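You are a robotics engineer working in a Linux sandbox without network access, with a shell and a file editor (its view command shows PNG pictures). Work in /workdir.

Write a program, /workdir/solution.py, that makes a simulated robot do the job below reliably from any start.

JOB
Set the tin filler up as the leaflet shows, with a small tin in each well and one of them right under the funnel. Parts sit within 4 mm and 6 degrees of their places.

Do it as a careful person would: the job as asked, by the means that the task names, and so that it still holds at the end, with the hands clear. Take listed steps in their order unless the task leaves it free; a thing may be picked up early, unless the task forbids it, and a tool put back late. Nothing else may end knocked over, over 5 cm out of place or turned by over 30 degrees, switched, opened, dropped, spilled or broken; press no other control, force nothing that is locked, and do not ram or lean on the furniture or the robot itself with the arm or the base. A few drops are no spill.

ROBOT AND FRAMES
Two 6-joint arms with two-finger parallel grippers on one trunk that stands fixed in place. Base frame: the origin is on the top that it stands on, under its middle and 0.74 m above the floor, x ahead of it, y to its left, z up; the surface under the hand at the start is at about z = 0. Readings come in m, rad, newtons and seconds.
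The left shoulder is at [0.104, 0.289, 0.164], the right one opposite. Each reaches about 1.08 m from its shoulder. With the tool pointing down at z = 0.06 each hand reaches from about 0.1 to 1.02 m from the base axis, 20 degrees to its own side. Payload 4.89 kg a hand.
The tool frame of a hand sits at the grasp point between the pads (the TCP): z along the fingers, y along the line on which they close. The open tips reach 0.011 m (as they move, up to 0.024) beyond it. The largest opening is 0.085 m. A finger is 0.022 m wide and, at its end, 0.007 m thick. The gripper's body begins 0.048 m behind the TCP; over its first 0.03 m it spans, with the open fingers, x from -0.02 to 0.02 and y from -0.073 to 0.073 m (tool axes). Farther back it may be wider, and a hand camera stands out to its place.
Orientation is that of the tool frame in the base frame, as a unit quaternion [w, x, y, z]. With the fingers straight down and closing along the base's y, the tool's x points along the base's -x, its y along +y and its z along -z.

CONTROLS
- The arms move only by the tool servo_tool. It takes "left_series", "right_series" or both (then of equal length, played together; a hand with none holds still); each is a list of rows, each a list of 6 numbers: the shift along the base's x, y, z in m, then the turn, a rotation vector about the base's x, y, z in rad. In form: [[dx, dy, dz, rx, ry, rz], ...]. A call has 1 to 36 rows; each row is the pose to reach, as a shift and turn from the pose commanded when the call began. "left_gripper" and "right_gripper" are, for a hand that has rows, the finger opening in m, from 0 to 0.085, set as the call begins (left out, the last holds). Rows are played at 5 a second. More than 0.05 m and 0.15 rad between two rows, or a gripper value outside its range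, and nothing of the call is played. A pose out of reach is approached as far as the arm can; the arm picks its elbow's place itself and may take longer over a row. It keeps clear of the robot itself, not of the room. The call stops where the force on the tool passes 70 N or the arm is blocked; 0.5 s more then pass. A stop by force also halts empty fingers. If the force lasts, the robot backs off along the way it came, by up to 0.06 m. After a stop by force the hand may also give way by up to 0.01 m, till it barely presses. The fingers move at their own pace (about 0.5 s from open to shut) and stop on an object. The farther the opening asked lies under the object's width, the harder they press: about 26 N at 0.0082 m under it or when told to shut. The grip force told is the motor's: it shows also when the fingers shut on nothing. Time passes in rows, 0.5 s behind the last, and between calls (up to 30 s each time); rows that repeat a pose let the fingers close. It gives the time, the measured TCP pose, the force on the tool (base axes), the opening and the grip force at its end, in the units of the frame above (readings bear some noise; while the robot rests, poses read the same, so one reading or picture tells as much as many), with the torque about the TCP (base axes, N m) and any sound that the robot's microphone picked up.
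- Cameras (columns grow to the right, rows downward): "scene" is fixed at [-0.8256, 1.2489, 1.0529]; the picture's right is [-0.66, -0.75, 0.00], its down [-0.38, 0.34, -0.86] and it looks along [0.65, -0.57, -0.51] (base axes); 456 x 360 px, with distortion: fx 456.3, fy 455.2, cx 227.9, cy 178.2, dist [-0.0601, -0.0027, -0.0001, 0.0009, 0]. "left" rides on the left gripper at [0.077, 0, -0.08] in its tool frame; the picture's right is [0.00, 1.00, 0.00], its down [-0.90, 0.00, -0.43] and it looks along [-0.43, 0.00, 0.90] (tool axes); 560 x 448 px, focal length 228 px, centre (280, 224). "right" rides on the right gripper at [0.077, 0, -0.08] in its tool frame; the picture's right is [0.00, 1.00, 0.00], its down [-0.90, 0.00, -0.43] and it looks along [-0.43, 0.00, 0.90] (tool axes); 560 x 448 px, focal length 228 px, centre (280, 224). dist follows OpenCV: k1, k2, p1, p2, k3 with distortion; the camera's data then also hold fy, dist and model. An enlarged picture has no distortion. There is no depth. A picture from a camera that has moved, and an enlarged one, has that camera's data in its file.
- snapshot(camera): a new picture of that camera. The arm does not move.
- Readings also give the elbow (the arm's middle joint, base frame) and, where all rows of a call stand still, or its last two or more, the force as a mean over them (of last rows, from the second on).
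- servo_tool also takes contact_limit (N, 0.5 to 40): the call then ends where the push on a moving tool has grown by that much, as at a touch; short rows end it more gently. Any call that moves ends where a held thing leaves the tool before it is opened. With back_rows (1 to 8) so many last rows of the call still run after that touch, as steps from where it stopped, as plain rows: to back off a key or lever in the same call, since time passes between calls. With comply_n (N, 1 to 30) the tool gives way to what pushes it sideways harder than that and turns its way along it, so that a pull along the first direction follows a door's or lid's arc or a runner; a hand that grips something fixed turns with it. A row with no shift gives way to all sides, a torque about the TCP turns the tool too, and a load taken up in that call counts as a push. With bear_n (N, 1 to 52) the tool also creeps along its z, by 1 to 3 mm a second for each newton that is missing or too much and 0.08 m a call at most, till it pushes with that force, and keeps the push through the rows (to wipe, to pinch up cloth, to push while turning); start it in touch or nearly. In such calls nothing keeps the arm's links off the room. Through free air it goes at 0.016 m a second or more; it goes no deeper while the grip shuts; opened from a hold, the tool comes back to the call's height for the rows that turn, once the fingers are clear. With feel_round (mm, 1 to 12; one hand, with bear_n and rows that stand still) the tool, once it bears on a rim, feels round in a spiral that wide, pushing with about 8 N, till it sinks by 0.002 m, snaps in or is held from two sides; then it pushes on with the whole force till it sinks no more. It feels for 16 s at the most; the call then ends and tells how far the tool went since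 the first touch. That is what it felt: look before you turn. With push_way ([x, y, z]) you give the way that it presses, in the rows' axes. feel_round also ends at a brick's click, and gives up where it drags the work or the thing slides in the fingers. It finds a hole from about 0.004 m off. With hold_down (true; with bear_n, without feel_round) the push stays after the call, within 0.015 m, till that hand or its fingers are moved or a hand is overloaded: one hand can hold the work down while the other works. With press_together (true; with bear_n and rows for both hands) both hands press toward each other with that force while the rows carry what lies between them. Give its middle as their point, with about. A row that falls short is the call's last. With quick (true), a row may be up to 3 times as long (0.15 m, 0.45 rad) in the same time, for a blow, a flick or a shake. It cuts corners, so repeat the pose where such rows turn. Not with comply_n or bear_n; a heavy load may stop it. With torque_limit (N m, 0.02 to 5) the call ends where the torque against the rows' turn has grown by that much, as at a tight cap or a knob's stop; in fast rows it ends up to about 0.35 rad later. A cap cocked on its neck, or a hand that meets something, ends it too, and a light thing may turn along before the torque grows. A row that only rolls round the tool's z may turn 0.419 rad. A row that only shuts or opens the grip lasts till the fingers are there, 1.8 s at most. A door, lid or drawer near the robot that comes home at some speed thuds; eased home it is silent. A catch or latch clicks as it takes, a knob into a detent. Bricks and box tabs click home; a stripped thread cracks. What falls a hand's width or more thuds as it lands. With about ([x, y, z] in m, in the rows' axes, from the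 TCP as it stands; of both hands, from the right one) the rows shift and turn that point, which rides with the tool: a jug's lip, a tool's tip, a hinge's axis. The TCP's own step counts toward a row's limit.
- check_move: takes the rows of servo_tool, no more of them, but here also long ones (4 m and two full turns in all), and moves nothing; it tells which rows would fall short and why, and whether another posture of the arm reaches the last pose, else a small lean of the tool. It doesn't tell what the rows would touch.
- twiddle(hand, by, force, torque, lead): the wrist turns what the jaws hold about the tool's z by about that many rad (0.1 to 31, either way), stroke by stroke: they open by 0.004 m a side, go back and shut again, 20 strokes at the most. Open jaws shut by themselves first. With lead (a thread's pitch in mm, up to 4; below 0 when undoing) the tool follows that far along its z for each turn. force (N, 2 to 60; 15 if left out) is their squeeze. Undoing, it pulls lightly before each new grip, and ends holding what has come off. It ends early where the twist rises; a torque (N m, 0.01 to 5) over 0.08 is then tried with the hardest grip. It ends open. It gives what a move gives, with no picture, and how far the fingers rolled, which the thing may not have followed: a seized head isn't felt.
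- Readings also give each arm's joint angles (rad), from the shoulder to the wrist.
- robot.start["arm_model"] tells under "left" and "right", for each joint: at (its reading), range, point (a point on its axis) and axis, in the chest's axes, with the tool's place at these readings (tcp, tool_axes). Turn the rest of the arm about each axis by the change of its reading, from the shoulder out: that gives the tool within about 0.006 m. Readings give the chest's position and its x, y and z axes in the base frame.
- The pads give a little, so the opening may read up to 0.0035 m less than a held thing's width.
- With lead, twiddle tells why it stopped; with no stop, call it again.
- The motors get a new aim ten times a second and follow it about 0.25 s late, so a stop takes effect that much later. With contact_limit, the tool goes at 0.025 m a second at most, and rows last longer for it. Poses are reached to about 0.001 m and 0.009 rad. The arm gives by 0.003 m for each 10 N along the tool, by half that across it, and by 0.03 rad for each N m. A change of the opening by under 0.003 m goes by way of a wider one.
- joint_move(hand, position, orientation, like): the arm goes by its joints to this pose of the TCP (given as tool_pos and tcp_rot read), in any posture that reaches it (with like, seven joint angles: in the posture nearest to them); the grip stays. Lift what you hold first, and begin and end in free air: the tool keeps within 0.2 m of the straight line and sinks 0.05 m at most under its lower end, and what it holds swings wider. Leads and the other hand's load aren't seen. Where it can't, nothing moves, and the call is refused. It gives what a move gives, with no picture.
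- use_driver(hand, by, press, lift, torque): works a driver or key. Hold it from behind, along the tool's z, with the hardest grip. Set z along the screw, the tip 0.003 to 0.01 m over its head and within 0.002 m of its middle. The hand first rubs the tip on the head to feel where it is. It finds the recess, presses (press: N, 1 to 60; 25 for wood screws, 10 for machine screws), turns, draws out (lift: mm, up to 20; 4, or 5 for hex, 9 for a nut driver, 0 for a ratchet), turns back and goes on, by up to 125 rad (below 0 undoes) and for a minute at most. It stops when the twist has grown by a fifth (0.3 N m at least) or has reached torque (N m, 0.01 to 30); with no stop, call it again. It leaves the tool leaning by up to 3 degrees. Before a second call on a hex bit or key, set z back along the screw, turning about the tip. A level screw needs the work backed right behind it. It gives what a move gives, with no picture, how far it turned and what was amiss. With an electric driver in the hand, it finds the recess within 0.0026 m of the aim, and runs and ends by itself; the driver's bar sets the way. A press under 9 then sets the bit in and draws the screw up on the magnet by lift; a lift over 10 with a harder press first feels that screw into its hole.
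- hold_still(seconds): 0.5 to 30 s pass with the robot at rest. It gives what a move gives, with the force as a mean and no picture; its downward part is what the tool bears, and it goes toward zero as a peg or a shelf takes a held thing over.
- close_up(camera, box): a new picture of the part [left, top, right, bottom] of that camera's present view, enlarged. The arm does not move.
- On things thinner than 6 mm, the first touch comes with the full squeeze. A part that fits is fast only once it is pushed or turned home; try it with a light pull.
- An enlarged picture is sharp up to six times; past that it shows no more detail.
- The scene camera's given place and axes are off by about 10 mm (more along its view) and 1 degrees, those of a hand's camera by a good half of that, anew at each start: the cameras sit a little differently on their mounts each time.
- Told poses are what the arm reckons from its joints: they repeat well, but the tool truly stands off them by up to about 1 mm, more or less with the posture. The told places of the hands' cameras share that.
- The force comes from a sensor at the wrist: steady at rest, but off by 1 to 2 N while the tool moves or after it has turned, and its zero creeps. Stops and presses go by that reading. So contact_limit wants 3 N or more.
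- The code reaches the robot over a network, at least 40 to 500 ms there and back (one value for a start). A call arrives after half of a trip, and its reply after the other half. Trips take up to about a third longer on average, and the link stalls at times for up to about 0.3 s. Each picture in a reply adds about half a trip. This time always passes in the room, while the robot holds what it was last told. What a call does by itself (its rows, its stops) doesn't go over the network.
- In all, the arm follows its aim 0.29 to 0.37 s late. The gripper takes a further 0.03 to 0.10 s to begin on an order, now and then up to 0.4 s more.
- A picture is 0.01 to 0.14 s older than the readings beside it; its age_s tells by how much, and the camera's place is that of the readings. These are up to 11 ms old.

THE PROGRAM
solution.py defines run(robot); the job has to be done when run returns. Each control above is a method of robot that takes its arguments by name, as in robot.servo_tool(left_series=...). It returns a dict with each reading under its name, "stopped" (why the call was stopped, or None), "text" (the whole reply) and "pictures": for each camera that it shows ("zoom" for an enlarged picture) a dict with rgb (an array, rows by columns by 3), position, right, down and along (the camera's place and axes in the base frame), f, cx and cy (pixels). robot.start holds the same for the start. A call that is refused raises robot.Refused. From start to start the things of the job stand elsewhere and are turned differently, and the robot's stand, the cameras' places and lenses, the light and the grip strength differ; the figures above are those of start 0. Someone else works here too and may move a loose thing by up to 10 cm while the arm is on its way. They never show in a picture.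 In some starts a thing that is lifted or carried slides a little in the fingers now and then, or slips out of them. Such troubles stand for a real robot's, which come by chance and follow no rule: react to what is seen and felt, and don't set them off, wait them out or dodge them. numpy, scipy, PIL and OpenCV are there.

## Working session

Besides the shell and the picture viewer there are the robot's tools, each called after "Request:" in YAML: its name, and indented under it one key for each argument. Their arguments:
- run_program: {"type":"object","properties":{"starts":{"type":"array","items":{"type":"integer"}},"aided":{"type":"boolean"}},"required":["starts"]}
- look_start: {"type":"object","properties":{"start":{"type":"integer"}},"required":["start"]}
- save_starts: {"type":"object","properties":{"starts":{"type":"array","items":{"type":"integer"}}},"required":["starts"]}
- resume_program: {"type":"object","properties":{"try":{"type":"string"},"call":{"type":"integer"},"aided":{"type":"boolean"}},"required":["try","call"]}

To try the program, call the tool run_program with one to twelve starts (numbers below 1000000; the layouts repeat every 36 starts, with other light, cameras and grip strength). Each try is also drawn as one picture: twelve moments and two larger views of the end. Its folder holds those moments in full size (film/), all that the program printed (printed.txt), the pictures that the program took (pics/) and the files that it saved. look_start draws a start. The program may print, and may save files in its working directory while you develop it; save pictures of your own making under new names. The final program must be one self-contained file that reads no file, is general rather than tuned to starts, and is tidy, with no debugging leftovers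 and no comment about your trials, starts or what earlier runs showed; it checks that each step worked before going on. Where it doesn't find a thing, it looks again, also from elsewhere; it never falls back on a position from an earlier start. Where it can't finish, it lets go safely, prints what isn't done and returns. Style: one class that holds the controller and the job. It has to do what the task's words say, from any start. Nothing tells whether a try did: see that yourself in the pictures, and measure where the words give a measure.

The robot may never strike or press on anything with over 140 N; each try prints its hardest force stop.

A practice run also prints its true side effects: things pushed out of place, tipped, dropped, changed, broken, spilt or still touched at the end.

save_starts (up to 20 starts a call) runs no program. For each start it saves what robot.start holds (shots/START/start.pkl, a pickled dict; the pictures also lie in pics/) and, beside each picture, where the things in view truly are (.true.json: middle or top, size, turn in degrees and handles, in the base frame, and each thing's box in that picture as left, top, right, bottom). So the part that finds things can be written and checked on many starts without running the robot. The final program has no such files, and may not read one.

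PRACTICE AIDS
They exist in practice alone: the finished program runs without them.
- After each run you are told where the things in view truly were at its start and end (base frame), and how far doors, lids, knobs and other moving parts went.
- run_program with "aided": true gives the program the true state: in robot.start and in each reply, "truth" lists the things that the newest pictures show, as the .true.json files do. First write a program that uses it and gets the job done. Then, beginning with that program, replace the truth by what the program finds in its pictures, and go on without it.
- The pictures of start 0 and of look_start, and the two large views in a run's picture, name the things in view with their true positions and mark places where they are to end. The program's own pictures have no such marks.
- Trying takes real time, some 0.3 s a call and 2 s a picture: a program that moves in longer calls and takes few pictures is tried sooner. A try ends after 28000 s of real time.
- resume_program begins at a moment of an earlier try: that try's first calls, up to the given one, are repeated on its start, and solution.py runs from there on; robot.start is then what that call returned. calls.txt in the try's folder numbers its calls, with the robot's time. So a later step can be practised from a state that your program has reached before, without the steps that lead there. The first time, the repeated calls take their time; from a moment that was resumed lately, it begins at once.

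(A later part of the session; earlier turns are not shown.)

View /workdir/runs/031_start268/film.png

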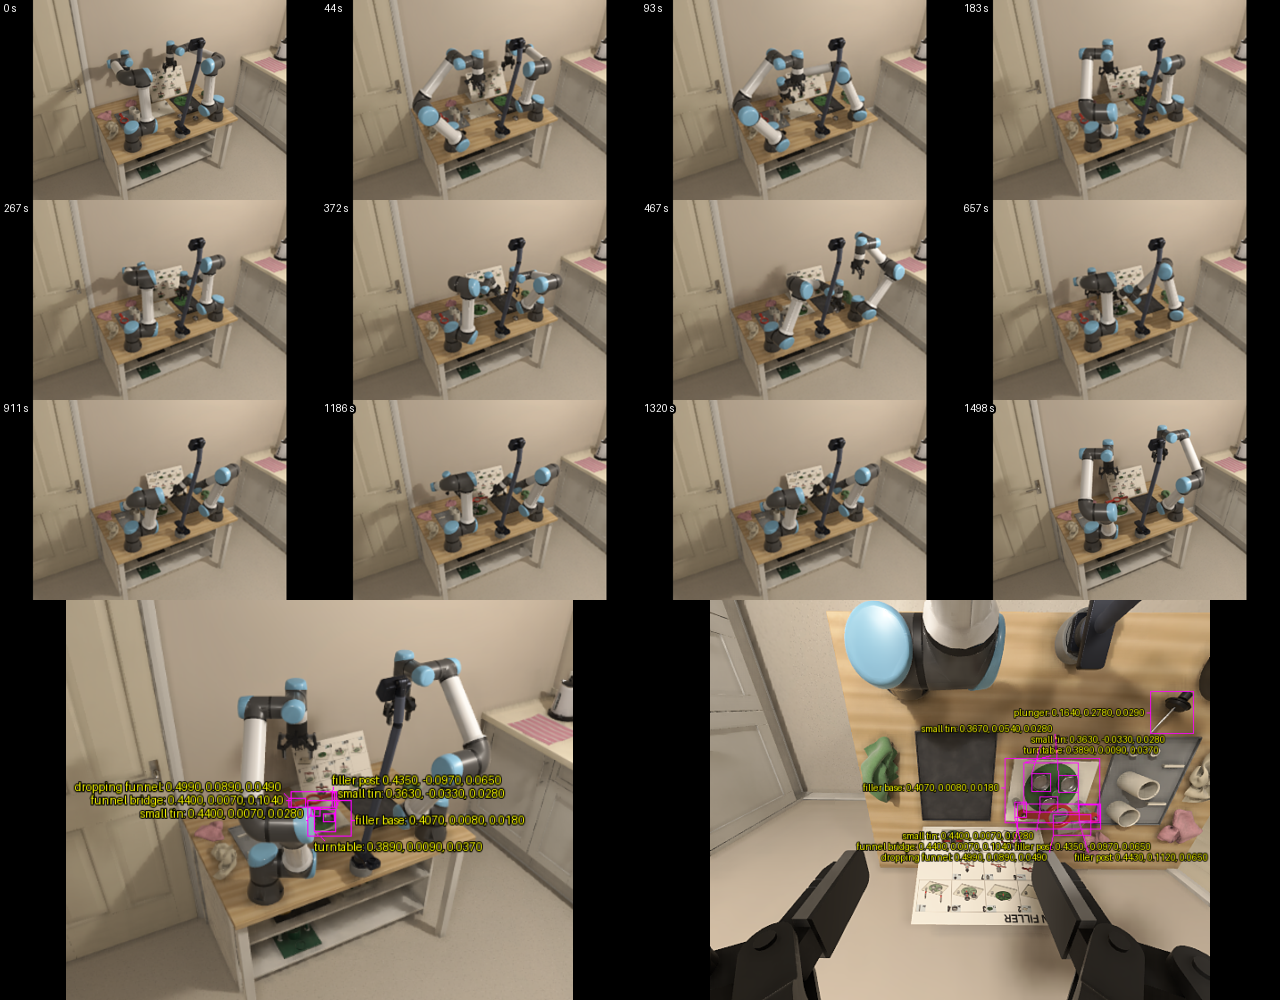

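```bash
cd /workdir && sed -n 1,620p solution.py
```

```text
"""Sets up the tin filler in the leaflet's order: turntable, three tins, two posts, bridge, funnel, plunger.

The hand cameras survey the table, and the parts are found by laying the outlines of their shapes on the
edges in the pictures. Each part is measured from nearby, gripped, steered over its place by sight, lowered
by touch and checked. A part that has moved or slipped is searched for and fetched again.
"""
import itertools
from types import SimpleNamespace as Record

import cv2
import numpy as np
from scipy.spatial import cKDTree
from scipy.spatial.distance import cdist
from scipy.spatial.transform import Rotation

# ---------------------------------------------------------------- poses (4 x 4 matrices)

HANDS = ("left", "right")
OTHER = {"left": "right", "right": "left"}
EX, EY, UP = np.eye(3)


def unit(v):
    return v / np.maximum(np.linalg.norm(v, axis=-1, keepdims=True), 1e-12)


def turn(rotvec):
    return Rotation.from_rotvec(rotvec).as_matrix()


def pose(place=(0, 0, 0), axes=np.eye(3)):
    out = np.eye(4)
    out[:3, :3], out[:3, 3] = axes, place
    return out


def inverse(frame):
    return pose(-frame[:3, :3].T @ frame[:3, 3], frame[:3, :3].T)


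def apply(frame, points):
    return np.asarray(points, float) @ frame[:3, :3].T + frame[:3, 3]


def shifted(frame, by):
    return pose(frame[:3, 3] + by, frame[:3, :3])


def difference(start, goal):
    """The shift and the rotation vector, in base axes, that take one pose to another."""
    spin = Rotation.from_matrix(goal[:3, :3] @ start[:3, :3].T).as_rotvec()
    return np.r_[goal[:3, 3] - start[:3, 3], spin]


def stepped(frame, step):
    return pose(frame[:3, 3] + step[:3], turn(step[3:]) @ frame[:3, :3])


def swing(a, b):
    """The shortest rotation that takes direction a to direction b."""
    axis = np.cross(a, b)
    if np.linalg.norm(axis) < 1e-9:
        axis = np.cross(a, EY if abs(a[1]) < 0.9 else EX) * 1e-9
    return turn(unit(axis) * np.arctan2(np.linalg.norm(axis), np.dot(a, b)))


def heading(angle):
    return np.array([np.cos(angle), np.sin(angle), 0.0])


def tilt_of(frame):
    return np.arccos(np.clip(frame[2, 2], -1, 1))


def yaw_of(frame):
    return np.arctan2(frame[1, 0], frame[0, 0])


def tool_down(yaw=0.0, pitch=0.0):
    """Tool axes: fingers down, the camera facing along yaw, the fingers pitched towards there."""
    return turn(UP * yaw) @ turn(-EY * pitch) @ np.diag([-1.0, 1.0, -1.0])


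def apart(a, b, distance, angle):
    """How far two poses differ, in units of a distance or of an angle, whichever gives more."""
    step = difference(a, b)
    return max(np.linalg.norm(step[:3]) / distance, np.linalg.norm(step[3:]) / angle)


# ---------------------------------------------------------------- the arms

ARM_FOOT = np.array([0.06, -0.42, 0.164])  # the right arm; the left one is its mirror image
UPPER_ARM, FOREARM, WRIST_SIDE, WRIST_LINK, HAND_LENGTH = 0.425, 0.392, 0.134, 0.1, 0.242
JOINT_LOW = np.array([-1.7, -1.3, 0.3, -1.0, 0.4, -2.95])
JOINT_HIGH = np.array([1.9, 1.8, 2.78, 4.6, 2.74, 2.95])
MAST = [((0, 0, -0.01), (0, 0, 0.02), 0.055), ((0, 0, 0.07), (-0.12, 0, 0.08), 0.045),
        ((-0.02, 0, 0.09), (-0.115, 0, 1.0), 0.035), ((-0.1, 0, 0.92), (0, 0, 1.1), 0.08)]
MAST_BALLS = np.array([[*centre, radius] for a, b, radius in MAST
                       for centre in np.linspace(a, b, int(np.linalg.norm(np.subtract(a, b)) / radius) + 2)])
# Links are numbered from the foot to the hand; the robot itself leaves an extra berth round some of them.
SHOULDER_LINK, UPPER_LINK, FLANGE_LINK, HAND_LINK = 2, 3, 8, 9
BERTH = np.array([0.018, 0.006, 0.008, 0.03, 0.03, 0, 0, 0, 0, 0])
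GRIPPER_BARS = [[(0, 0.04, -0.06), (0, -0.04, -0.06)], [(0.08, 0, -0.1), (-0.03, 0, -0.1)],
                [(0, 0.04, -0.005), (0, -0.04, -0.005)]]
OPEN = 0.085
CAMERA_MOUNT = pose([0.077, 0, -0.08], np.array([[0, -0.9034, -0.4288], [1, 0, 0], [0, -0.4288, 0.9034]]))


def mirrored(hand, frames):
    flip = np.array([1.0, -1.0 if hand == "left" else 1.0, 1.0, 1.0])
    return frames * flip[:, None] * flip


def arm_chain(hand, joints):
    """For rows of joint angles: the tool poses, and the links as (start, end, radius)."""
    q = np.atleast_2d(joints).T[:, :, None]
    ahead, side = np.cos(q[0]) * EX + np.sin(q[0]) * EY, np.cos(q[0]) * EY - np.sin(q[0]) * EX

    def leaning(angle):
        return np.sin(angle) * ahead + np.cos(angle) * UP

    foot = ARM_FOOT + 0 * ahead
    elbow = foot + UPPER_ARM * leaning(q[1])
    wrist = elbow + FOREARM * leaning(q[1] + q[2])
    out, top = leaning(q[1] + q[2] - q[3] + np.pi / 2), leaning(q[1] + q[2] - q[3])
    knuckle = wrist + WRIST_SIDE * side
    centre = knuckle + WRIST_LINK * out
    z = np.cos(q[4]) * side - np.sin(q[4]) * top
    x = -np.cos(q[5]) * out - np.sin(q[5]) * np.cross(z, out)
    tools = np.tile(np.eye(4), (len(z), 1, 1))
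    tools[:, :3] = np.stack([x, np.cross(z, x), z, centre + HAND_LENGTH * z], axis=2)
    links = [(foot - 0.15 * UP, foot - 0.12 * UP, 0.077), (foot - 0.08 * UP, foot + 0.025 * UP, 0.062),
             (foot + 0.04 * side, foot + 0.158 * side, 0.061),
             (foot + 0.138 * side, elbow + 0.138 * side, 0.052),
             (elbow + 0.02 * side, elbow + 0.155 * side, 0.06),
             (elbow + 0.007 * side, wrist + 0.007 * side + 0.055 * leaning(q[1] + q[2]), 0.042),
             (wrist - 0.015 * side, knuckle, 0.042), (knuckle - 0.02 * out, centre, 0.042),
             (centre - 0.02 * z, centre + 0.085 * z, 0.044)]
    flip = np.array([1.0, -1.0 if hand == "left" else 1.0, 1.0])
    return mirrored(hand, tools), [(a * flip, b * flip, radius) for a, b, radius in links]


def wide_links(hand, joints):
    return [(a, b, radius + berth) for (a, b, radius), berth in zip(arm_chain(hand, joints)[1], BERTH)]


def arm_joints(hand, tools):
    """Elbow-up joint angles for tool poses; NaN where a pose is out of the arm's range."""
    tools = mirrored(hand, np.reshape(tools, (-1, 4, 4)))
    x, z = tools[:, :3, 0], tools[:, :3, 2]
    centre = tools[:, :3, 3] - HAND_LENGTH * z - ARM_FOOT
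    with np.errstate(invalid="ignore", divide="ignore"):
        pan = np.arctan2(centre[:, 1], centre[:, 0]) - np.arcsin(WRIST_SIDE / np.hypot(*centre.T[:2]))
        ahead = np.stack([np.cos(pan), np.sin(pan), 0 * pan], 1)
        side = np.cross(UP, ahead)
        across = (z * side).sum(1)
        top = unit(across[:, None] * side - z)
        out = np.cross(side, top)
        roll = np.arctan2(-(x * np.cross(z, out)).sum(1), -(x * out).sum(1))
        wrist = centre - WRIST_LINK * out
        far, high = (wrist * ahead).sum(1), wrist[:, 2]
        bend = np.arccos((far ** 2 + high ** 2 - UPPER_ARM ** 2 - FOREARM ** 2) / (2 * UPPER_ARM * FOREARM))
        lift = np.arctan2(far, high) - np.arctan2(FOREARM * np.sin(bend), UPPER_ARM + FOREARM * np.cos(bend))
        pitch = lift + bend - np.arctan2((top * ahead).sum(1), top[:, 2])
        joints = np.stack([pan, lift, bend, pitch, np.arccos(across), roll], 1)
        joints[~((joints >= JOINT_LOW) & (joints <= JOINT_HIGH)).all(1)] = np.nan
    return joints


def wrist_lead(joints):
    """How far the wrist stands ahead of the arm's foot; near zero the arm may tip into another posture."""
    _, lift, bend, pitch, _, _ = np.transpose(joints)
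    return UPPER_ARM * np.sin(lift) + FOREARM * np.sin(lift + bend) + WRIST_LINK * np.cos(lift + bend - pitch)


def finger_tip(width):
    """How far the finger tips stand beyond the TCP at this opening."""
    return np.sqrt(0.0575 ** 2 - (width / 2 - 0.0057) ** 2) - 0.033


def hand_balls(width):
    """Balls (x, y, z, radius) in the tool frame that cover the gripper and its camera."""
    tip, half = finger_tip(width), width / 2
    crank = 0.67 - 0.8 * width / 0.085
    outer = (0.0306 + 0.0318 * np.cos(crank), 0.0318 * np.sin(crank) - 0.083)
    bars = [((half + 0.004, tip - 0.004), (half + 0.005, tip - 0.034), 6, (-0.007, 0, 0.007), 0.0045),
            ((half + 0.007, tip - 0.013), (half + 0.01, tip - 0.034), 4, (-0.005, 0.005), 0.005),
            ((half + 0.0085, tip - 0.042), (half + 0.0255, tip - 0.05), 3, (-0.007, 0.007), 0.008),
            ((half + 0.0075, tip - 0.0445), (0.0132, -0.077), 6, (-0.013, 0, 0.013), 0.007),
            ((half + 0.0235, tip - 0.053), outer, 5, (-0.004, 0.004), 0.009),
            ((0.033, -0.083), outer, 3, (0,), 0.012)]
    balls = [(x, sign * y, z, radius) for a, b, count, xs, radius in bars
             for y, z in np.linspace(a, b, count) for x in xs for sign in (-1, 1)]
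    balls += [(0, 0, -0.1, 0.039), (0, 0, -0.125, 0.041), (0.053, 0, -0.114, 0.018)]
    balls += [(-0.047, y, z, 0.017) for y in (-0.012, 0.012) for z in (-0.089, -0.108)]
    balls += [(0.081 + 0.9 * a, b, -0.096 + 0.43 * a, 0.018) for a in (-0.008, 0.008) for b in (-0.01, 0.01)]
    return np.array(balls)


def load_balls(form, grip):
    """Balls in the tool frame that cover a held shape."""
    points = form.skin[np.unique(np.round(form.skin / 0.014), axis=0, return_index=True)[1]]
    return np.c_[apply(grip, points), np.full(len(points), 0.008)]


def arm_balls(hand, joints, carried):
    """Centres (rows, balls, 3), radii and link numbers of balls that cover an arm and its hand."""
    tools, links = arm_chain(hand, joints)
    centres, radii, owners = [], [], []
    for number, (a, b, radius) in enumerate(links):
        count = int(np.linalg.norm(b[0] - a[0]) / (0.6 * radius)) + 2
        centres.append(np.linspace(a, b, count, axis=1))
        radii += [radius] * count
        owners += [number] * count
    centres.append(np.einsum("nij,bj->nbi", tools[:, :3, :3], carried[:, :3]) + tools[:, None, :3, 3])
    return np.concatenate(centres, 1), np.r_[radii, carried[:, 3]], np.r_[owners, [len(links)] * len(carried)]


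def link_gap(centres, radii, link):
    """The least distance, for each row, between balls and a link."""
    a, b = (np.reshape(end, (-1, 1, 3)) for end in link[:2])
    share = np.clip(((centres - a) * (b - a)).sum(2) / ((b - a) ** 2).sum(2), 0, 1)
    return (np.linalg.norm(centres - a - share[..., None] * (b - a), axis=2) - radii).min(1) - link[2]


# ---------------------------------------------------------------- shapes and their outlines


def shape(lathes=(), boxes=(), spacing=2.0):
    """A rigid shape from turned solids (x, y, profile of r and z) and boxes (low, high), all in mm."""
    points, tangents, cones, skin = [], [], [], []
    for x, y, profile in lathes:
        for r, z in profile:
            if r > 0:
                rim = np.array([heading(a) for a in np.linspace(0, 2 * np.pi, int(6.3 * r / spacing) + 8)[1:]])
                points.append([x, y, z] + r * rim)
                tangents.append(np.cross(UP, rim))
        for a, b in zip(profile, profile[1:]):
            cones.append((x, y, *a, *b))
            for r, z in np.linspace(a, b, int(np.hypot(*np.subtract(a, b)) / 4) + 2):
                skin.append([[x, y, z] + r * heading(t) for t in np.linspace(0, 2 * np.pi, int(1.6 * r) + 2)[1:]])
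    for low, high in boxes:
        ticks = [np.linspace(a, b, int((b - a) / 5) + 2) for a, b in zip(low, high)]
        grid = np.array(list(itertools.product(*ticks)))
        skin.append(grid[((grid == low) | (grid == high)).any(1)])
        corners = np.array(list(itertools.product(*zip(low, high))), float)
        for a, b in itertools.combinations(corners, 2):
            if (a != b).sum() == 1:
                points.append(np.linspace(a, b, int(np.linalg.norm(b - a) / spacing) + 2)[1:-1])
                tangents.append(np.tile(unit(b - a), (len(points[-1]), 1)))
    skin = np.concatenate(skin) / 1000
    skin = skin[np.unique(np.round(skin / 0.002), axis=0, return_index=True)[1]]
    middle = (skin.min(0) + skin.max(0)) / 2 * (1 if boxes else UP)
    return Record(points=np.concatenate(points) / 1000, tangents=np.concatenate(tangents), skin=skin,
                  cones=np.reshape(cones, (-1, 6)) / 1000, boxes=np.reshape(boxes, (-1, 2, 3)) / 1000,
                  spacing=spacing / 1000, middle=middle, radius=np.linalg.norm(skin - middle, axis=1).max(),
                  round=len(lathes) == 1 and not boxes, sketches=None)


def blocked(form, points, eye, skip=0.0007):
    """Which points the shape hides from the eye (all in the shape's frame)."""
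    rays = unit(eye - points)
    hit = np.zeros(len(points), bool)
    with np.errstate(invalid="ignore", divide="ignore"):
        if len(form.cones):
            x, y, r0, z0, r1, z1 = form.cones.T
            px, py, pz = points[:, :1] - x, points[:, 1:2] - y, points[:, 2:] - z0
            dx, dy, dz = rays.T[:, :, None]
            flat = z0 == z1
            far = -pz / dz
            radius = np.hypot(px + far * dx, py + far * dy)
            hit |= (flat & (far > skip) & ((radius - r0) * (radius - r1) < 0)).any(1)
            slope = (r1 - r0) / np.where(flat, np.nan, z1 - z0)
            here, grow = r0 - 2e-5 + slope * pz, slope * dz
            a, b = dx ** 2 + dy ** 2 - grow ** 2, px * dx + py * dy - here * grow
            root = np.sqrt(b ** 2 - a * (px ** 2 + py ** 2 - here ** 2))
            for far in ((-b + root) / a, (-b - root) / a):
                share = (pz + far * dz) / (z1 - z0)
                hit |= ((far > skip) & (share > 0) & (share < 1)).any(1)
        for low, high in form.boxes:
            a, b = (low - points) / rays, (high - points) / rays
            enter, leave = np.fmin(a, b).max(1), np.fmax(a, b).min(1)
            hit |= (leave > skip) & (leave > enter)
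    return hit


def outline(form, eye):
    """Points and tangents of the edges and contours that the eye sees (in the shape's frame)."""
    points, tangents = [form.points], [form.tangents]
    for x, y, r0, z0, r1, z1 in form.cones:
        if z1 - z0 > 0.002:
            away = max(np.hypot(eye[0] - x, eye[1] - y), 1e-9)
            cosine = (r0 + (r1 - r0) * (eye[2] - z0) / (z1 - z0)) / away
            if abs(cosine) < 1:
                count = int(np.hypot(r1 - r0, z1 - z0) / form.spacing) + 1
                share = (np.arange(count)[:, None] + 0.5) / count
                for sign in (-1, 1):
                    out = heading(np.arctan2(eye[1] - y, eye[0] - x) + sign * np.arccos(cosine))
                    along = (r1 - r0) * out + (z1 - z0) * UP
                    points.append([x, y, z0] + r0 * out + share * along)
                    tangents.append(np.tile(unit(along), (count, 1)))
    points, tangents = np.concatenate(points), np.concatenate(tangents)
    seen = ~blocked(form, points, eye)
    return points[seen], tangents[seen]


# ---------------------------------------------------------------- the kit (shapes in mm)

SOCKET = [(13.3, 14), (13.3, 36.3), (10, 36.3), (8.3, 33.5), (8.3, 14)]
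WELL = [(31, 4), (31, 12), (28.9, 12), (27, 10), (27, 4)]
EYELET = [(5.7, 0), (14.3, 0), (14.3, 12), (7.6, 12), (5.7, 9.6), (5.7, 0)]
WELLS = [50 * heading(angle) for angle in np.radians([90, 210, 330])]
TRAY = [((-116, -146, 0), (116, 146, 5)), ((-120, -150, 0), (120, -146, 12)), ((-120, 146, 0), (120, 150, 12)),
< truncated lines 314-341 >
... "funnel": [(0, 50, 52)], "plunger": [(0, 50, 74)]}
# How far above its place a part's close fit begins, how deep a tip goes in, and after which turn a part looks the same.
ENTRY = {"turntable": 21, "tin": 8, "post": 24, "bridge": 17, "funnel": 20, "plunger": 25}
DEPTH = {**ENTRY, "funnel": 58, "plunger": 84}
SYMMETRY = {"turntable": 120, "bridge": 180}
# Where the grey tray keeps parts upright.
HOLDERS = {"post": [(75, -110, 5), (15, -110, 5)], "funnel": [(50, 90, 7)], "plunger": [(50, -15, 7)]}
# The tilts at which parts lie steadily on their sides (degrees).
LYING = {"tin": [90], "post": [90], "funnel": [96], "plunger": [72]}
# Grips, the best first: x and z of the gripped spot, the width there, the room for the finger tips along
# and across the part's axis, and the angles between that axis and the fingers (degrees).
SLANTS = (45, 60, 30, 75, 90)
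GRIPS = {
    "turntable": [(0, 36, 24, 17, 30, (0,)), (0, 38, 24, 11, 30, (0, 30, 45))],
    "tin": [(0, 15, 52, 5.8, 30, (0,)), (0, 10, 52, 8, 30, (45, 135))],
    "post": [(0, 68, 16, 18, 30, (0,)), (0, 76, 16, 8, 30, (0,)), (0, 66, 16, 20, 6, SLANTS),
             (0, 25, 16, 20, 6, (90, 120))],
    "bridge": [(0, 6, 78, 6, 30, (0,)), (0, 6, 78, 3.5, 30, (0,)), (55, 6, 22, 4, 30, (0,)), (-55, 6, 22, 4, 30, (0,)),
               (0, 6, 78, 6, 30, (15, 30)), *((x, 6, 22, 5, 30, (0, 15, 30, 45)) for x in (62, -62, 76, -76))],
    "funnel": [(0, 85, 56, 15, 30, (0,)), (0, 85, 56, 19, 16, SLANTS), (0, 60, 66, 20, 20, (135,))],
    "plunger": [(0, 105, 23.6, 13, 30, (0,)), (0, 106, 23.6, 15.5, 14, SLANTS), (0, 106, 23.6, 15.5, 7, SLANTS),
                (0, 106, 23.6, 15.5, 4.5, (90,)), (0, 58, 6, 14, 14, (135,)), (0, 30, 6, 20, 6, (90, 120))],
}


def make_thing(kind, frame):
    return Record(kind=kind, form=FORMS[kind], pose=frame)


def middle_of(thing):
    return apply(thing.pose, thing.form.middle)


def skin_of(thing):
    return apply(thing.pose, thing.form.skin)


def without(things, *left_out):
    return [thing for thing in things if not any(thing is other for other in left_out)]


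def seated_pose(thing, seat):
    """Of the poses that put a thing in a seat, the one nearest to its present orientation."""
    axes = swing(thing.pose[:3, 2], seat[:3, 2]) @ thing.pose[:3, :3]
    if thing.kind in SYMMETRY:
        period = np.radians(SYMMETRY[thing.kind])
        axes = seat[:3, :3] @ turn(UP * period * round(yaw_of(seat[:3, :3].T @ axes) / period))
    return pose(seat[:3, 3], axes)


def sits_in(thing, seat, looseness=1.0):
    """Whether a thing is in a seat; the turntable also has to hold a well under the funnel's place."""
    centred = pose(thing.form.middle)
    return apart(thing.pose @ centred, seated_pose(thing, seat) @ centred, 0.0032,
                 0.04 if thing.kind == "turntable" else 0.085) < looseness


def spins(step):
    """Turns about a part's own axis, in steps of so many degrees."""
    return np.array([pose(axes=turn(UP * angle)) for angle in np.radians(np.arange(0, 360, step))])


def grips_of(kind):
    """The tool's poses in a part's frame, each with the width between the pads."""
    for x, z, width, along, across, leans in GRIPS[kind]:
        for lean in np.radians([sign * lean for lean in leans for sign in ((1, -1) if lean else (1,))]):
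            sine, cosine = max(abs(np.sin(lean)), 1e-6), max(abs(np.cos(lean)), 1e-6)
            past = min((along - 11 * sine) / cosine, (across - 11 * cosine) / sine) / 1000
            tool = pose([x / 1000, 0, z / 1000], tool_down(0, lean)) @ pose(UP * (past - finger_tip(width / 1000)))
            yield tool, width / 1000


# ---------------------------------------------------------------- pictures and fitting

FOCAL, PICTURE = 227.6, np.array([560, 448])
# A fix holds a camera's shift and turn on its mount, the shift of the whole arm and the offsets of its joints.
# Its spreads: of the mount alone, of all three, and of what the calibration leaves over at any one posture.
MOUNT_SPREAD = np.r_[0.004, 0.004, 0.01, np.repeat([0.008, 0, 0, 0], 3)]
ARM_SPREAD = MOUNT_SPREAD + np.repeat([0, 0, 0.0005, 0.001, 0.001], 3)
POSTURE_SPREAD = np.repeat([0.0008, 0.001, 0, 0, 0], 3)
NO_FIX = np.zeros(15)
EDGE_UNIT = np.float32(5e-5)  # edge tensors are kept as integers, with the edge's strength as their trace


def true_pose(hand, joints, told, fix):
    """Where something that rides on a hand is, given the told joint angles and its told pose."""
    before, after = arm_chain(hand, [joints, joints + fix[9:]])[0]
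    return shifted(after @ inverse(before) @ told, fix[6:9])


def true_camera(hand, joints, told, fix):
    return true_pose(hand, joints, told @ stepped(pose(), fix[:6]), fix)


def set_fix(view, fix):
    view.fix, view.camera = fix, true_camera(view.hand, view.joints, view.told, fix)


def make_view(hand, joints, picture, fix, robot_balls):
    """A picture with its camera, its edge tensor and masks of the pixels near something red, green or grey."""
    told = pose(picture["position"], Rotation.from_matrix(
        np.column_stack([picture["right"], picture["down"], picture["along"]])).as_matrix())
    red, green, blue = cv2.split(np.log(cv2.GaussianBlur(np.float32(picture["rgb"]), (0, 0), 0.9) + 20))
    redness, yellowness = red - green, (red + green) / 2 - blue
    hues = {"red": redness > 0.55, "green": redness < -0.1, "grey": (np.abs(redness) < 0.4) & (yellowness < 0.8)}
    hues = {name: cv2.dilate(np.uint8(mask), np.ones((7, 7))) > 0 for name, mask in hues.items()}
    tones = cv2.merge([(red + green + blue) / 3, 1.5 * redness, 1.5 * yellowness])
    gx, gy = (cv2.Scharr(tones, -1, *way) / 32 for way in ((1, 0), (0, 1)))
    tensor = cv2.merge([(gx * gx).sum(2), (gx * gy).sum(2), (gy * gy).sum(2)])
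    strength = np.sqrt(tensor[..., :1] + tensor[..., 2:] + 1e-12)
    tensor, grain = np.int16(tensor / strength / EDGE_UNIT), np.percentile(strength[::3, ::3], 40)
    slopes = np.transpose([difference(told, true_camera(hand, joints, told, 1e-5 * way)) for way in np.eye(len(fix))])
    view = Record(hand=hand, joints=joints, told=told, slopes=slopes / 1e-5, hues=hues, tensor=tensor, grain=grain,
                  f=picture["f"], centre=np.array([picture["cx"], picture["cy"]]) - 0.5, robot_balls=robot_balls)
    set_fix(view, fix)
    mask_robot(view)
    return view


def mask_robot(view):
    """Works out for each pixel the depth up to which the robot leaves it in sight."""
    sight = np.full(view.tensor.shape[:2], 9, np.float32)
    centres, radii = apply(inverse(view.camera), view.robot_balls[:, :3]), view.robot_balls[:, 3] * 1.05 + 0.001
    ring = np.array([heading(a) for a in np.linspace(0, 2 * np.pi, 14)[1:]])
    for index in np.argsort(-centres[:, 2]):
        centre, radius = centres[index], radii[index]
        away = np.linalg.norm(centre)
        if centre[2] > 0.005 and away > 1.2 * radius:
            rim = centre + ring @ swing(UP, centre / away).T * radius / np.sqrt(1 - (radius / away) ** 2)
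            rim = rim[:, :2] / np.maximum(rim[:, 2:], 0.01) * view.f + view.centre
            cv2.fillConvexPoly(sight, rim.round().astype(np.int32), max(centre[2] - radius, 0))
    sight[:3] = sight[-3:] = sight[:, :3] = sight[:, -3:] = 0
    view.sight, view.ridges = np.float16(sight), None


def project(view, points):
    """Pixels and depths of points."""
    local = (points - view.camera[:3, 3]) @ view.camera[:3, :3]
    depth = np.maximum(local[..., 2], 1e-3)
    return local[..., :2] / depth[..., None] * view.f + view.centre, depth


def lookup(image, pixels):
    """The values of the nearest pixels; those of the border for what lies outside."""
    columns = np.clip(pixels[..., 0] + 0.5, 0, image.shape[1] - 1).astype(int)
    return image[np.clip(pixels[..., 1] + 0.5, 0, image.shape[0] - 1).astype(int), columns]


def in_sight(view, points):
    pixels, depth = project(view, points)
    return lookup(view.sight, pixels) > depth


def edge_weight(view, strength):
    """0 for the picture's grain, towards 1 for a clear edge."""
    excess = np.maximum(strength - 1.5 * view.grain, 0) ** 2
    return excess / (excess + (0.004 + 1.5 * view.grain) ** 2)


def hidden(things, points, eye):
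    """Which points the things hide from the eye."""
    out, rays = np.zeros(len(points), bool), unit(points - eye)
    for thing in things:
        near = ~out & (np.linalg.norm(np.cross(middle_of(thing) - eye, rays), axis=1) < thing.form.radius)
        if near.any():
            back = inverse(thing.pose)
            out[near] = blocked(thing.form, apply(back, points[near]), apply(back, eye), 0.003)
    return out


def edge_matches(view, form, frame, reach, others=(), most=500):
    """For each visible outline point: the picture's edges across it, as offsets in m and weights."""
    if not in_sight(view, apply(frame, form.skin[::7])).any():
        return None
    eye = view.camera[:3, 3]
    local, tangents = outline(form, apply(inverse(frame), eye))
    points, tangents = apply(frame, local), tangents @ frame[:3, :3].T
    keep = np.flatnonzero(in_sight(view, points))
    keep = keep[np.linalg.norm(np.cross(tangents[keep], unit(points[keep] - eye)), axis=1) > 0.3]
    thinning = len(keep) // most + 1
    keep = keep[::thinning]
    keep = keep[~hidden(others, points[keep], eye)]
    if len(keep) < 8:
        return None
    points, tangents = points[keep], tangents[keep]
    pixels, depth = project(view, points)
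    along = unit(project(view, points + 1e-4 * tangents)[0] - pixels)
    across = along[:, ::-1] * [1, -1]
    normals = unit(np.cross(tangents, points - eye))
    scale = ((project(view, points + 1e-4 * normals)[0] - pixels) * across).sum(1) / 1e-4
    span = int(min(reach * np.median(np.abs(scale)) + 3, 60))
    line = (pixels[:, None] + np.arange(-span, span + 1)[:, None] * across[:, None]).astype(np.float32)
    xx, xy, yy = cv2.split(cv2.remap(view.tensor, line, None, cv2.INTER_LINEAR) * EDGE_UNIT)
    nx, ny = across.T[:, :, None]
    aligned = np.clip((xx * nx * nx + 2 * xy * nx * ny + yy * ny * ny) / (xx + yy + EDGE_UNIT), 0, 1)
    strength = (xx + yy) * np.sqrt(aligned)
    weight = edge_weight(view, strength) * aligned ** 6 * (lookup(view.sight, line) > depth[:, None])
    before, at, after = strength[:, :-2], strength[:, 1:-1], strength[:, 2:]
    weight = weight[:, 1:-1] * ((at > before) & (at >= after))
    subpixel = np.clip((after - before) / np.maximum(4 * at - 2 * before - 2 * after, 1e-9), -1, 1)
    offset = np.arange(1 - span, span) + subpixel
    best = np.argsort(-weight * (1 - 0.5 * np.abs(offset) / span), axis=1)[:, :5]
    return Record(points=points, local=local[keep], normals=normals, pixel=1 / np.abs(scale), pixels=pixels,
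                  offsets=np.take_along_axis(offset, best, 1) / scale[:, None],
                  weights=np.take_along_axis(weight, best, 1), share=len(keep) * thinning / len(local))


def levers(match, about):
    """How far each outline point moves across the outline with a shift, and with a turn about a point."""
    return np.c_[match.normals, np.cross(match.points - about, match.normals)]


def solve_matches(matches, slopes, pull, reach, starts=1):
    """The step, in units of its prior spread, that lays the most outline points on edges."""
    offsets, weights, pixel = (np.concatenate([getattr(m, key) for m in matches]).astype(np.float32)
                               for key in ("offsets", "weights", "pixel"))
    count = slopes.shape[1]
    spread = np.linalg.cholesky(np.linalg.inv(slopes.T @ slopes / (len(slopes) * (0.25 * reach) ** 2) + np.eye(count)))
    steps = np.random.default_rng(0).normal(size=(starts, count)) @ spread.T
    steps[0] = 0
    finest = np.hypot(0.00025, 0.5 * pixel)
    for width in np.geomspace(reach * (0.4 if starts == 1 else 0.2), 0.0001, 14):
        sigma = np.hypot(width, finest).astype(np.float32)
        miss = (offsets - (steps @ slopes.T).astype(np.float32)[:, :, None]) / sigma[:, None]
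        likely = weights * np.exp(-0.5 * np.minimum(miss * miss, 60))
        total = likely.sum(2)
        scale = 0.2 / ((total + 0.3) * sigma ** 2)
        normal = (slopes.T * (total * scale)[:, None]) @ slopes + np.eye(count)
        steps = np.linalg.solve(normal, (((likely * offsets).sum(2) * scale) @ slopes - pull)[..., None])[..., 0]
    return steps[np.argmax(likely.max(2).sum(1) - ((steps + pull) ** 2).sum(1))]


def agreement(match, aside=0.0):
    """For each outline point, how well it lies on an edge (0 to 1)."""
    sigma = np.hypot(0.0005, 0.7 * match.pixel)
    return (match.weights * np.exp(-0.5 * ((match.offsets - aside) / sigma[:, None]) ** 2)).max(1)


def freedom(shift, spin, axes=np.eye(3)):
    """The spreads of a pose along and about three axes, as columns of steps."""
    spreads = np.r_[np.ones(3) * shift, np.ones(3) * spin]
    return (np.kron(np.eye(2), axes) * spreads)[:, spreads > 0]


def fit(views, form, frame, free, reaches, others=(), pivot=None):
    """Lays a shape's outline on the edges in the views. Gives its pose, the matches and the share in sight."""
    gone = np.zeros(free.shape[1])
    pivot = form.middle if pivot is None else apply(inverse(frame), pivot)
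    most = max(150, 1500 // max(len(views), 1))
    for reach in (*reaches, None):
        found = [edge_matches(view, form, frame, reach or 0.003, others, most) for view in views]
        matches = [match for match in found if match]
        if reach is None or not matches:
            return Record(pose=frame, share=sum(match.share for match in matches), matches=found)
        about = apply(frame, pivot)
        slopes = np.concatenate([levers(match, about) for match in matches]) @ free
        step = solve_matches(matches, slopes, gone, reach, 16 if reach > 0.002 else 1)
        gone += step
        frame = shifted(pose((free @ step)[:3], turn((free @ step)[3:])) @ shifted(frame, -about), about)


def fit_cameras(views, things, spread, thing_free, reaches, others=()):
    """Corrects the fix of each hand's views, and the things' poses, so that they agree."""
    ends = np.cumsum([0] + [len(spread)] * 2 + [thing_free.shape[1]] * len(things))
    columns = [slice(first, last) for first, last in zip(ends, ends[1:])]
    gone = np.zeros(ends[-1])
    for reach in reaches:
        matches, slopes = [], []
        for view, (thing, own) in itertools.product(views, zip(things, columns[2:])):
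            match = edge_matches(view, thing.form, thing.pose, reach, [*without(things, thing), *others], 300)
            if match:
                rows = np.zeros((len(match.points), len(gone)))
                rows[:, columns[HANDS.index(view.hand)]] = -levers(match, view.camera[:3, 3]) @ view.slopes * spread
                rows[:, own] = levers(match, thing.pose[:3, 3]) @ thing_free
                matches.append(match)
                slopes.append(rows)
        if not matches:
            return
        step = solve_matches(matches, np.concatenate(slopes), gone, reach)
        gone += step
```

```bash
cd /workdir && cat pics.py; cat tr.sh; cat dev_tail.py; cat build.py; awk '{print $1,$2,$4}' runs/031_start268/calls.txt | sed -n 270,480p | tr '\n' ';'
```

```text
import sys,glob,cv2,numpy as np
r=glob.glob(f'runs/{sys.argv[1]}')[0]; fs=sorted(glob.glob(r+'/pics/*.png'),key=lambda f:int(f.split('/')[-1].split('_')[0]))
a,b,st=map(int,sys.argv[2:5]); w=int(sys.argv[5]) if len(sys.argv)>5 else 380; n=1520//w
ims=[]
for f in [f for f in fs if a<=int(f.split('/')[-1].split('_')[0])<=b][::st]:
    im=cv2.resize(cv2.imread(f)[::-1,::-1],(w,int(w*.8)),interpolation=cv2.INTER_AREA)
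    cv2.putText(im,f.split('/')[-1][:-4],(5,18),0,0.55,(0,255,255),2); ims.append(im)
while len(ims)%n: ims.append(0*ims[0])
cv2.imwrite('v/a.png',np.vstack([np.hstack(ims[i:i+n]) for i in range(0,len(ims),n)])); print(len(ims),fs[-1])
#!/bin/bash
# tr.sh RUN from to [width] : trace lines by call number ; tr.sh RUN : the setbacks
f=$(ls -d /workdir/runs/$1)/trace.txt
if [ -z "$2" ]; then grep -E 'raised|Trace|Error' $f | awk '{k=$1; if(k!=p) print; p=k}' | cut -c1-140; else
awk -F'[][ ]' -v a=$2 -v b=$3 '$2>=a && $2<=b' $f | grep -v -E '   ~|register' | sed -e 's/stopped in row \([0-9]*\) ([a-z]* hand): /STOP\1 /; s/the force on the tool changed by as much as was asked.*/touch/; s/; the commanded.*//; s/ c[0-9]*\]/]/; s/  */ /g; s/\[ /[/g; s/.t_limit.: /L/; s/.gripper.: /G/' | cut -c1-${4:-200}; fi


# ======== development harness (not part of the final program)
import pickle, sys, time, traceback
np.set_printoptions(precision=1, suppress=True, linewidth=200)
KN={'filler base':'base','turntable':'turntable','small tin':'tin','filler post':'post','funnel bridge':'bridge','dropping funnel':'funnel','plunger':'plunger','grey parts tray':'grey tray','black parts tray':'black tray','filler leaflet':'leaflet'}
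def run(robot):
    G=globals(); LOG=open('trace.txt','w'); S=Record(n=0,t=0,truth=[],all=[],views={},events=[],depth=0)
    def log(*a): print(f'[{S.n} {S.t:.0f}s c{time.process_time():.0f}]',*a,file=LOG,flush=True)
    G['log']=log
    def terr(kind,frame,truth=None):
        c=apply(frame,FORMS[kind].middle); cs=[x for x in (truth or S.truth) if KN.get(x['name'])==kind]
        if not cs: return f'@{c*1000} T{np.degrees(tilt_of(frame)):.1f}'
        x=min(cs,key=lambda x:np.linalg.norm(c-x['centre']))
        return f"err{(c-x['centre'])*1000} T{np.degrees(tilt_of(frame)):.1f}/{x['tilt']}"+('' if FORMS[kind].round else f" Y{np.degrees(yaw_of(frame)):.1f}/{x['yaw']}")
    class R:
        Refused=robot.Refused; start=robot.start
        def __getattr__(s,k):
            def f(**kw):
                S.n+=1
                o=getattr(robot,k)(**kw); S.t=o.get('t',S.t)
                if o.get('pictures'): S.truth=o.get('truth') or []; S.all+=S.truth
                if k=='servo_tool':
                    h='left' if 'left_series' in kw else 'right'; last=np.array(kw[h+'_series'][-1])
                    T=pose(o[h+'_tool_pos'],Rotation.from_quat(np.roll(o[h+'_tcp_rot'],-1)).as_matrix())
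                    log('   .',h[0],len(kw[h+'_series']),last[:3]*1000,{a[-7:]:np.round(b,4).tolist() for a,b in kw.items() if 'series' not in a},'lag',difference(T,stepped(x.told_tool(h),last))*1000,'F',np.array(o[h+'_wrist_force']),f"w{o[h+'_width']*1000:.1f} g{o[h+'_grasp_force']}",o['stopped'] or '',o.get('sound') or '')
                    if o['stopped']: S.events.append(o['text'])
                    for l in o['text'].split('\n'):
                        if l.strip() and not l.startswith(('t:','left_','right_','left joints','right joints','chest','stopped')): log('   TEXT',l[:200])
                    if not o['stopped'] and apart(T,stepped(x.told_tool(h),last),0.008,0.05)>1: log('   ! SHORT',[np.round(o[g+'_joint angles'],2).tolist() for g in (h,OTHER[h])],[l for l in o['text'].split('\n') if 'row' in l])
                return o
            return f
    x=TinFiller(R())
    mv=make_view
    def mk(hand,joints,picture,fix,balls):
        v=mv(hand,joints,picture,fix,balls); v.rgb=np.asarray(picture['rgb']); v.n=S.n
        S.views[S.n]=dict(hand=hand,pic={k:b for k,b in picture.items() if k!='rgb'},fix=fix.copy(),balls=balls.astype(np.float32),truth=S.truth,things=[(t.kind,t.pose.copy()) for t in x.things],now={k:b for k,b in x.now.items() if k not in('pictures','truth','text')},held={h:o and (o.thing.kind,o.grip.copy(),o.width) for h,o in x.held.items()},fixes=dict(x.fixes))
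        return v
    G['make_view']=mk
    def overlay(name,views,form,frame,others):
        ims=[]
        for v in views[:4]:
            im=v.rgb.copy()
            for fm,T,oth,cols in [(o.form,o.pose,without(others,o)+[Record(form=form,pose=frame)],((255,255,0),(255,120,0))) for o in others]+[(form,frame,others,((0,255,255),(255,0,255)))]:
                m=edge_matches(v,fm,T,0.001,oth,600)
                if m:
                    for p,a in zip(m.pixels,agreement(m)): cv2.circle(im,tuple((p*16).round().astype(int)),8,cols[int(a<0.4)],-1,cv2.LINE_AA,4)
            ims.append(cv2.resize(im[::-1,::-1,::-1],(560,448)))
        cv2.imwrite(f'o{S.n:03d}_{name}.jpg',np.hstack(ims))
    def wrap(name,after=None,cls=TinFiller):
        old=getattr(cls,name)
        def f(s,*a,**k):
            if not after: log(name,*[getattr(b,'kind',b) for b in a if isinstance(b,str) or hasattr(b,'kind')])
            pre=[v.camera.copy() for v in a[0]] if name=='register' else None
            try: r=old(s,*a,**k)
            except Exception as e: log(name,'raised',repr(e)); raise
            if after: after(r,*a,**({'pre':pre} if pre else {}))
            return r
        setattr(cls,name,f)
    for n in ('do_step','grasp','carry','confirm','find','survey','review','put_back','unwind','finish','let_go','replan'):
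        if hasattr(TinFiller,n): wrap(n)
    wrap('travel',lambda *a:None); wrap('lose',lambda *a:None); wrap('rise',lambda *a:None)
    wrap('identify',lambda r,kind,*a:log('identify',kind,[f'{t.support:.2f} '+terr(kind,t.pose,S.all[-600:]) for t in x.kit(kind)]))
    wrap('adopt_fixes',lambda r,*a:log('mounts',*[x.fixes[h]*1000 for h in HANDS]))
    wrap('plan',lambda r,t,goals,lee=0,out=():log('plan',t.kind,len(goals),lee,[o.kind for o in out],*((r.hand,round(float(r.cost),2),round(r.width,3),'take',r.take[:3,3]*1000,r.take[:3,2]*10,'put',r.put[:3,3]*1000,r.put[:3,2]*10) if r else ['none'])))
    wrap('register',lambda r,views,*a,pre=None:log('register',*[(v.camera-p)[:3,3]*1000 for v,p in zip(views,pre)]))
    def quiet(name):
        old=G[name]
        def f(*a,**k):
            S.depth+=1
            try: r=old(*a,**k)
            finally: S.depth-=1
            if name=='search': log('search',a[1],[f'{t.support:.2f}@{middle_of(t)*1000}T{np.degrees(tilt_of(t.pose)):.0f}' for t in sorted(r,key=lambda t:-t.support)[:5]])
            elif not S.depth and sys._getframe(1).f_code.co_name+name!='remeasurefit':
                if name=='refit': kind,known,sup=a[1],a[3],r.support
                else:
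                    kind=[k for k in FORMS if FORMS[k] is a[1]][0]; known=list(a[5]) if len(a)>5 else []; sup=support(a[0],[explained(v,known) for v in a[0]],kind,r)
                log(name if name=='refit' or a[3].size else '   ~',kind,[v.n for v in a[0]][:4],f'sup {sup:.2f} share {r.share:.2f}','moved',(apply(r.pose,FORMS[kind].middle)-apply(a[2],FORMS[kind].middle))*1000,terr(kind,r.pose))
                if name=='refit' or a[3].size: overlay(name+'_'+kind,a[0],FORMS[kind],r.pose,known)
            return r
        G[name]=f
    for n in ('search','refit','fit'): quiet(n)
    try: x.work()
    except Exception: log(traceback.format_exc()); print(traceback.format_exc()[-600:])
    finally: pickle.dump(dict(views=S.views,events=S.events),open('log.pkl','wb'))
    print('calls',S.n,'pics',len(S.views),'t',round(S.t),'cpu',round(time.process_time()))
import sys,glob
parts=[open(f).read() for f in sorted(glob.glob('/workdir/src/*.py'))]+[open(f).read() for f in sys.argv[1:]]
open('/workdir/solution.py','w').write(''.join(parts))
import py_compile; py_compile.compile('/workdir/solution.py',doraise=True)
270 649.3 close_up;271 655.0 servo_tool;272 657.1 servo_tool;273 657.3 close_up;274 661.6 servo_tool;275 661.9 close_up;276 670.2 servo_tool;277 670.4 close_up;278 676.3 servo_tool;279 680.5 servo_tool;280 680.7 close_up;281 683.9 servo_tool;282 684.1 close_up;283 687.9 servo_tool;284 688.1 close_up;285 698.8 servo_tool;286 704.3 servo_tool;287 705.7 servo_tool;288 706.0 close_up;289 707.8 servo_tool;290 708.0 close_up;291 710.6 servo_tool;292 710.8 close_up;293 712.1 servo_tool;294 713.8 servo_tool;295 718.1 servo_tool;296 723.2 servo_tool;297 727.4 servo_tool;298 727.6 close_up;299 727.9 close_up;300 731.5 servo_tool;301 731.7 close_up;302 732.1 close_up;303 733.6 servo_tool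;304 735.9 servo_tool;305 737.6 servo_tool;306 740.0 servo_tool;307 741.7 servo_tool;308 741.9 close_up;309 742.3 close_up;310 745.9 servo_tool;311 746.1 close_up;312 752.3 servo_tool;313 754.8 servo_tool;314 755.1 close_up;315 760.5 servo_tool;316 760.8 close_up;317 767.8 servo_tool;318 768.0 close_up;319 772.2 servo_tool;320 772.4 close_up;321 776.1 servo_tool;322 776.3 close_up;323 780.4 servo_tool;324 780.6 close_up;325 783.3 servo_tool;326 783.5 close_up;327 784.8 servo_tool;328 786.4 servo_tool;329 790.3 servo_tool;330 794.2 servo_tool;331 799.8 servo_tool;332 803.2 servo_tool;333 803.4 close_up;334 803.8 close_up;335 807.0 servo_tool;336 807.2 close_up;337 807.6 close_up;338 819.9 servo_tool;339 821.9 servo_tool;340 823.8 servo_tool;341 826.2 servo_tool;342 827.7 servo_tool;343 827.9 close_up;344 828.3 close_up;345 832.1 servo_tool;346 832.3 close_up;347 838.1 servo_tool;348 842.4 servo_tool;349 842.6 close_up;350 849.4 servo_tool;351 852.8 servo_tool;352 853.0 close_up;353 854.8 servo_tool;354 855.0 close_up;355 857.7 servo_tool;356 857.9 close_up;357 859.2 servo_tool;358 860.9 servo_tool;359 865.2 servo_tool;360 868.5 servo_tool;361 871.1 servo_tool;362 871.4 close_up;363 876.0 servo_tool;364 876.2 close_up;365 881.2 servo_tool;366 881.4 close_up;367 884.9 servo_tool;368 885.2 close_up;369 894.8 servo_tool;370 894.9 close_up;371 899.3 servo_tool;372 899.6 close_up;373 902.7 servo_tool;374 902.9 close_up;375 907.9 servo_tool;376 908.1 close_up;377 911.3 servo_tool;378 911.5 close_up;379 916.9 servo_tool;380 917.0 close_up;381 921.3 servo_tool;382 921.5 close_up;383 927.0 servo_tool;384 927.2 close_up;385 928.6 servo_tool;386 928.8 close_up;387 931.5 servo_tool;388 931.7 close_up;389 933.0 servo_tool;390 934.6 servo_tool;391 939.0 servo_tool;392 941.4 servo_tool;393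 946.8 servo_tool;394 947.0 close_up;395 951.2 servo_tool;396 951.5 close_up;397 956.2 servo_tool;398 956.5 close_up;399 960.6 servo_tool;400 960.8 close_up;401 966.1 close_up;402 972.2 servo_tool;403 976.5 servo_tool;404 976.7 close_up;405 977.9 close_up;406 982.0 servo_tool;407 982.3 close_up;408 987.9 servo_tool;409 988.1 close_up;410 993.6 servo_tool;411 993.8 close_up;412 999.8 servo_tool;413 1004.1 servo_tool;414 1004.3 close_up;415 1012.2 servo_tool;416 1016.4 servo_tool;417 1016.6 close_up;418 1018.1 servo_tool;419 1018.3 close_up;420 1021.0 servo_tool;421 1021.2 close_up;422 1022.5 servo_tool;423 1024.1 servo_tool;424 1028.5 servo_tool;425 1032.3 servo_tool;426 1038.4 servo_tool;427 1040.8 servo_tool;428 1041.1 close_up;429 1045.4 servo_tool;430 1045.7 close_up;431 1050.0 servo_tool;432 1050.2 close_up;433 1055.7 servo_tool;434 1055.9 close_up;435 1061.1 close_up;436 1067.2 servo_tool;437 1070.8 servo_tool;438 1071.1 close_up;439 1075.9 servo_tool;440 1076.1 close_up;441 1079.7 servo_tool;442 1079.9 close_up;443 1082.8 servo_tool;444 1083.0 close_up;445 1087.9 servo_tool;446 1088.0 close_up;447 1092.3 servo_tool;448 1092.5 close_up;449 1099.7 servo_tool;450 1099.9 close_up;451 1103.8 servo_tool;452 1104.0 close_up;453 1108.6 servo_tool;454 1108.9 close_up;455 1111.6 servo_tool;456 1111.8 close_up;457 1119.5 close_up;458 1122.4 servo_tool;459 1122.6 close_up;460 1125.5 servo_tool;461 1125.7 close_up;462 1129.8 servo_tool;463 1130.0 close_up;464 1133.7 servo_tool;465 1133.9 close_up;466 1138.6 servo_tool;467 1138.8 close_up;468 1143.1 servo_tool;469 1143.3 close_up;470 1149.8 servo_tool;471 1150.0 close_up;472 1153.8 servo_tool;473 1154.1 close_up;474 1158.5 servo_tool;475 1158.8 close_up;476 1161.5 servo_tool;477 1161.7 close_up;478 1166.6 close_up;479 1169.2 servo_tool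;480 1169.4 close_up;
```

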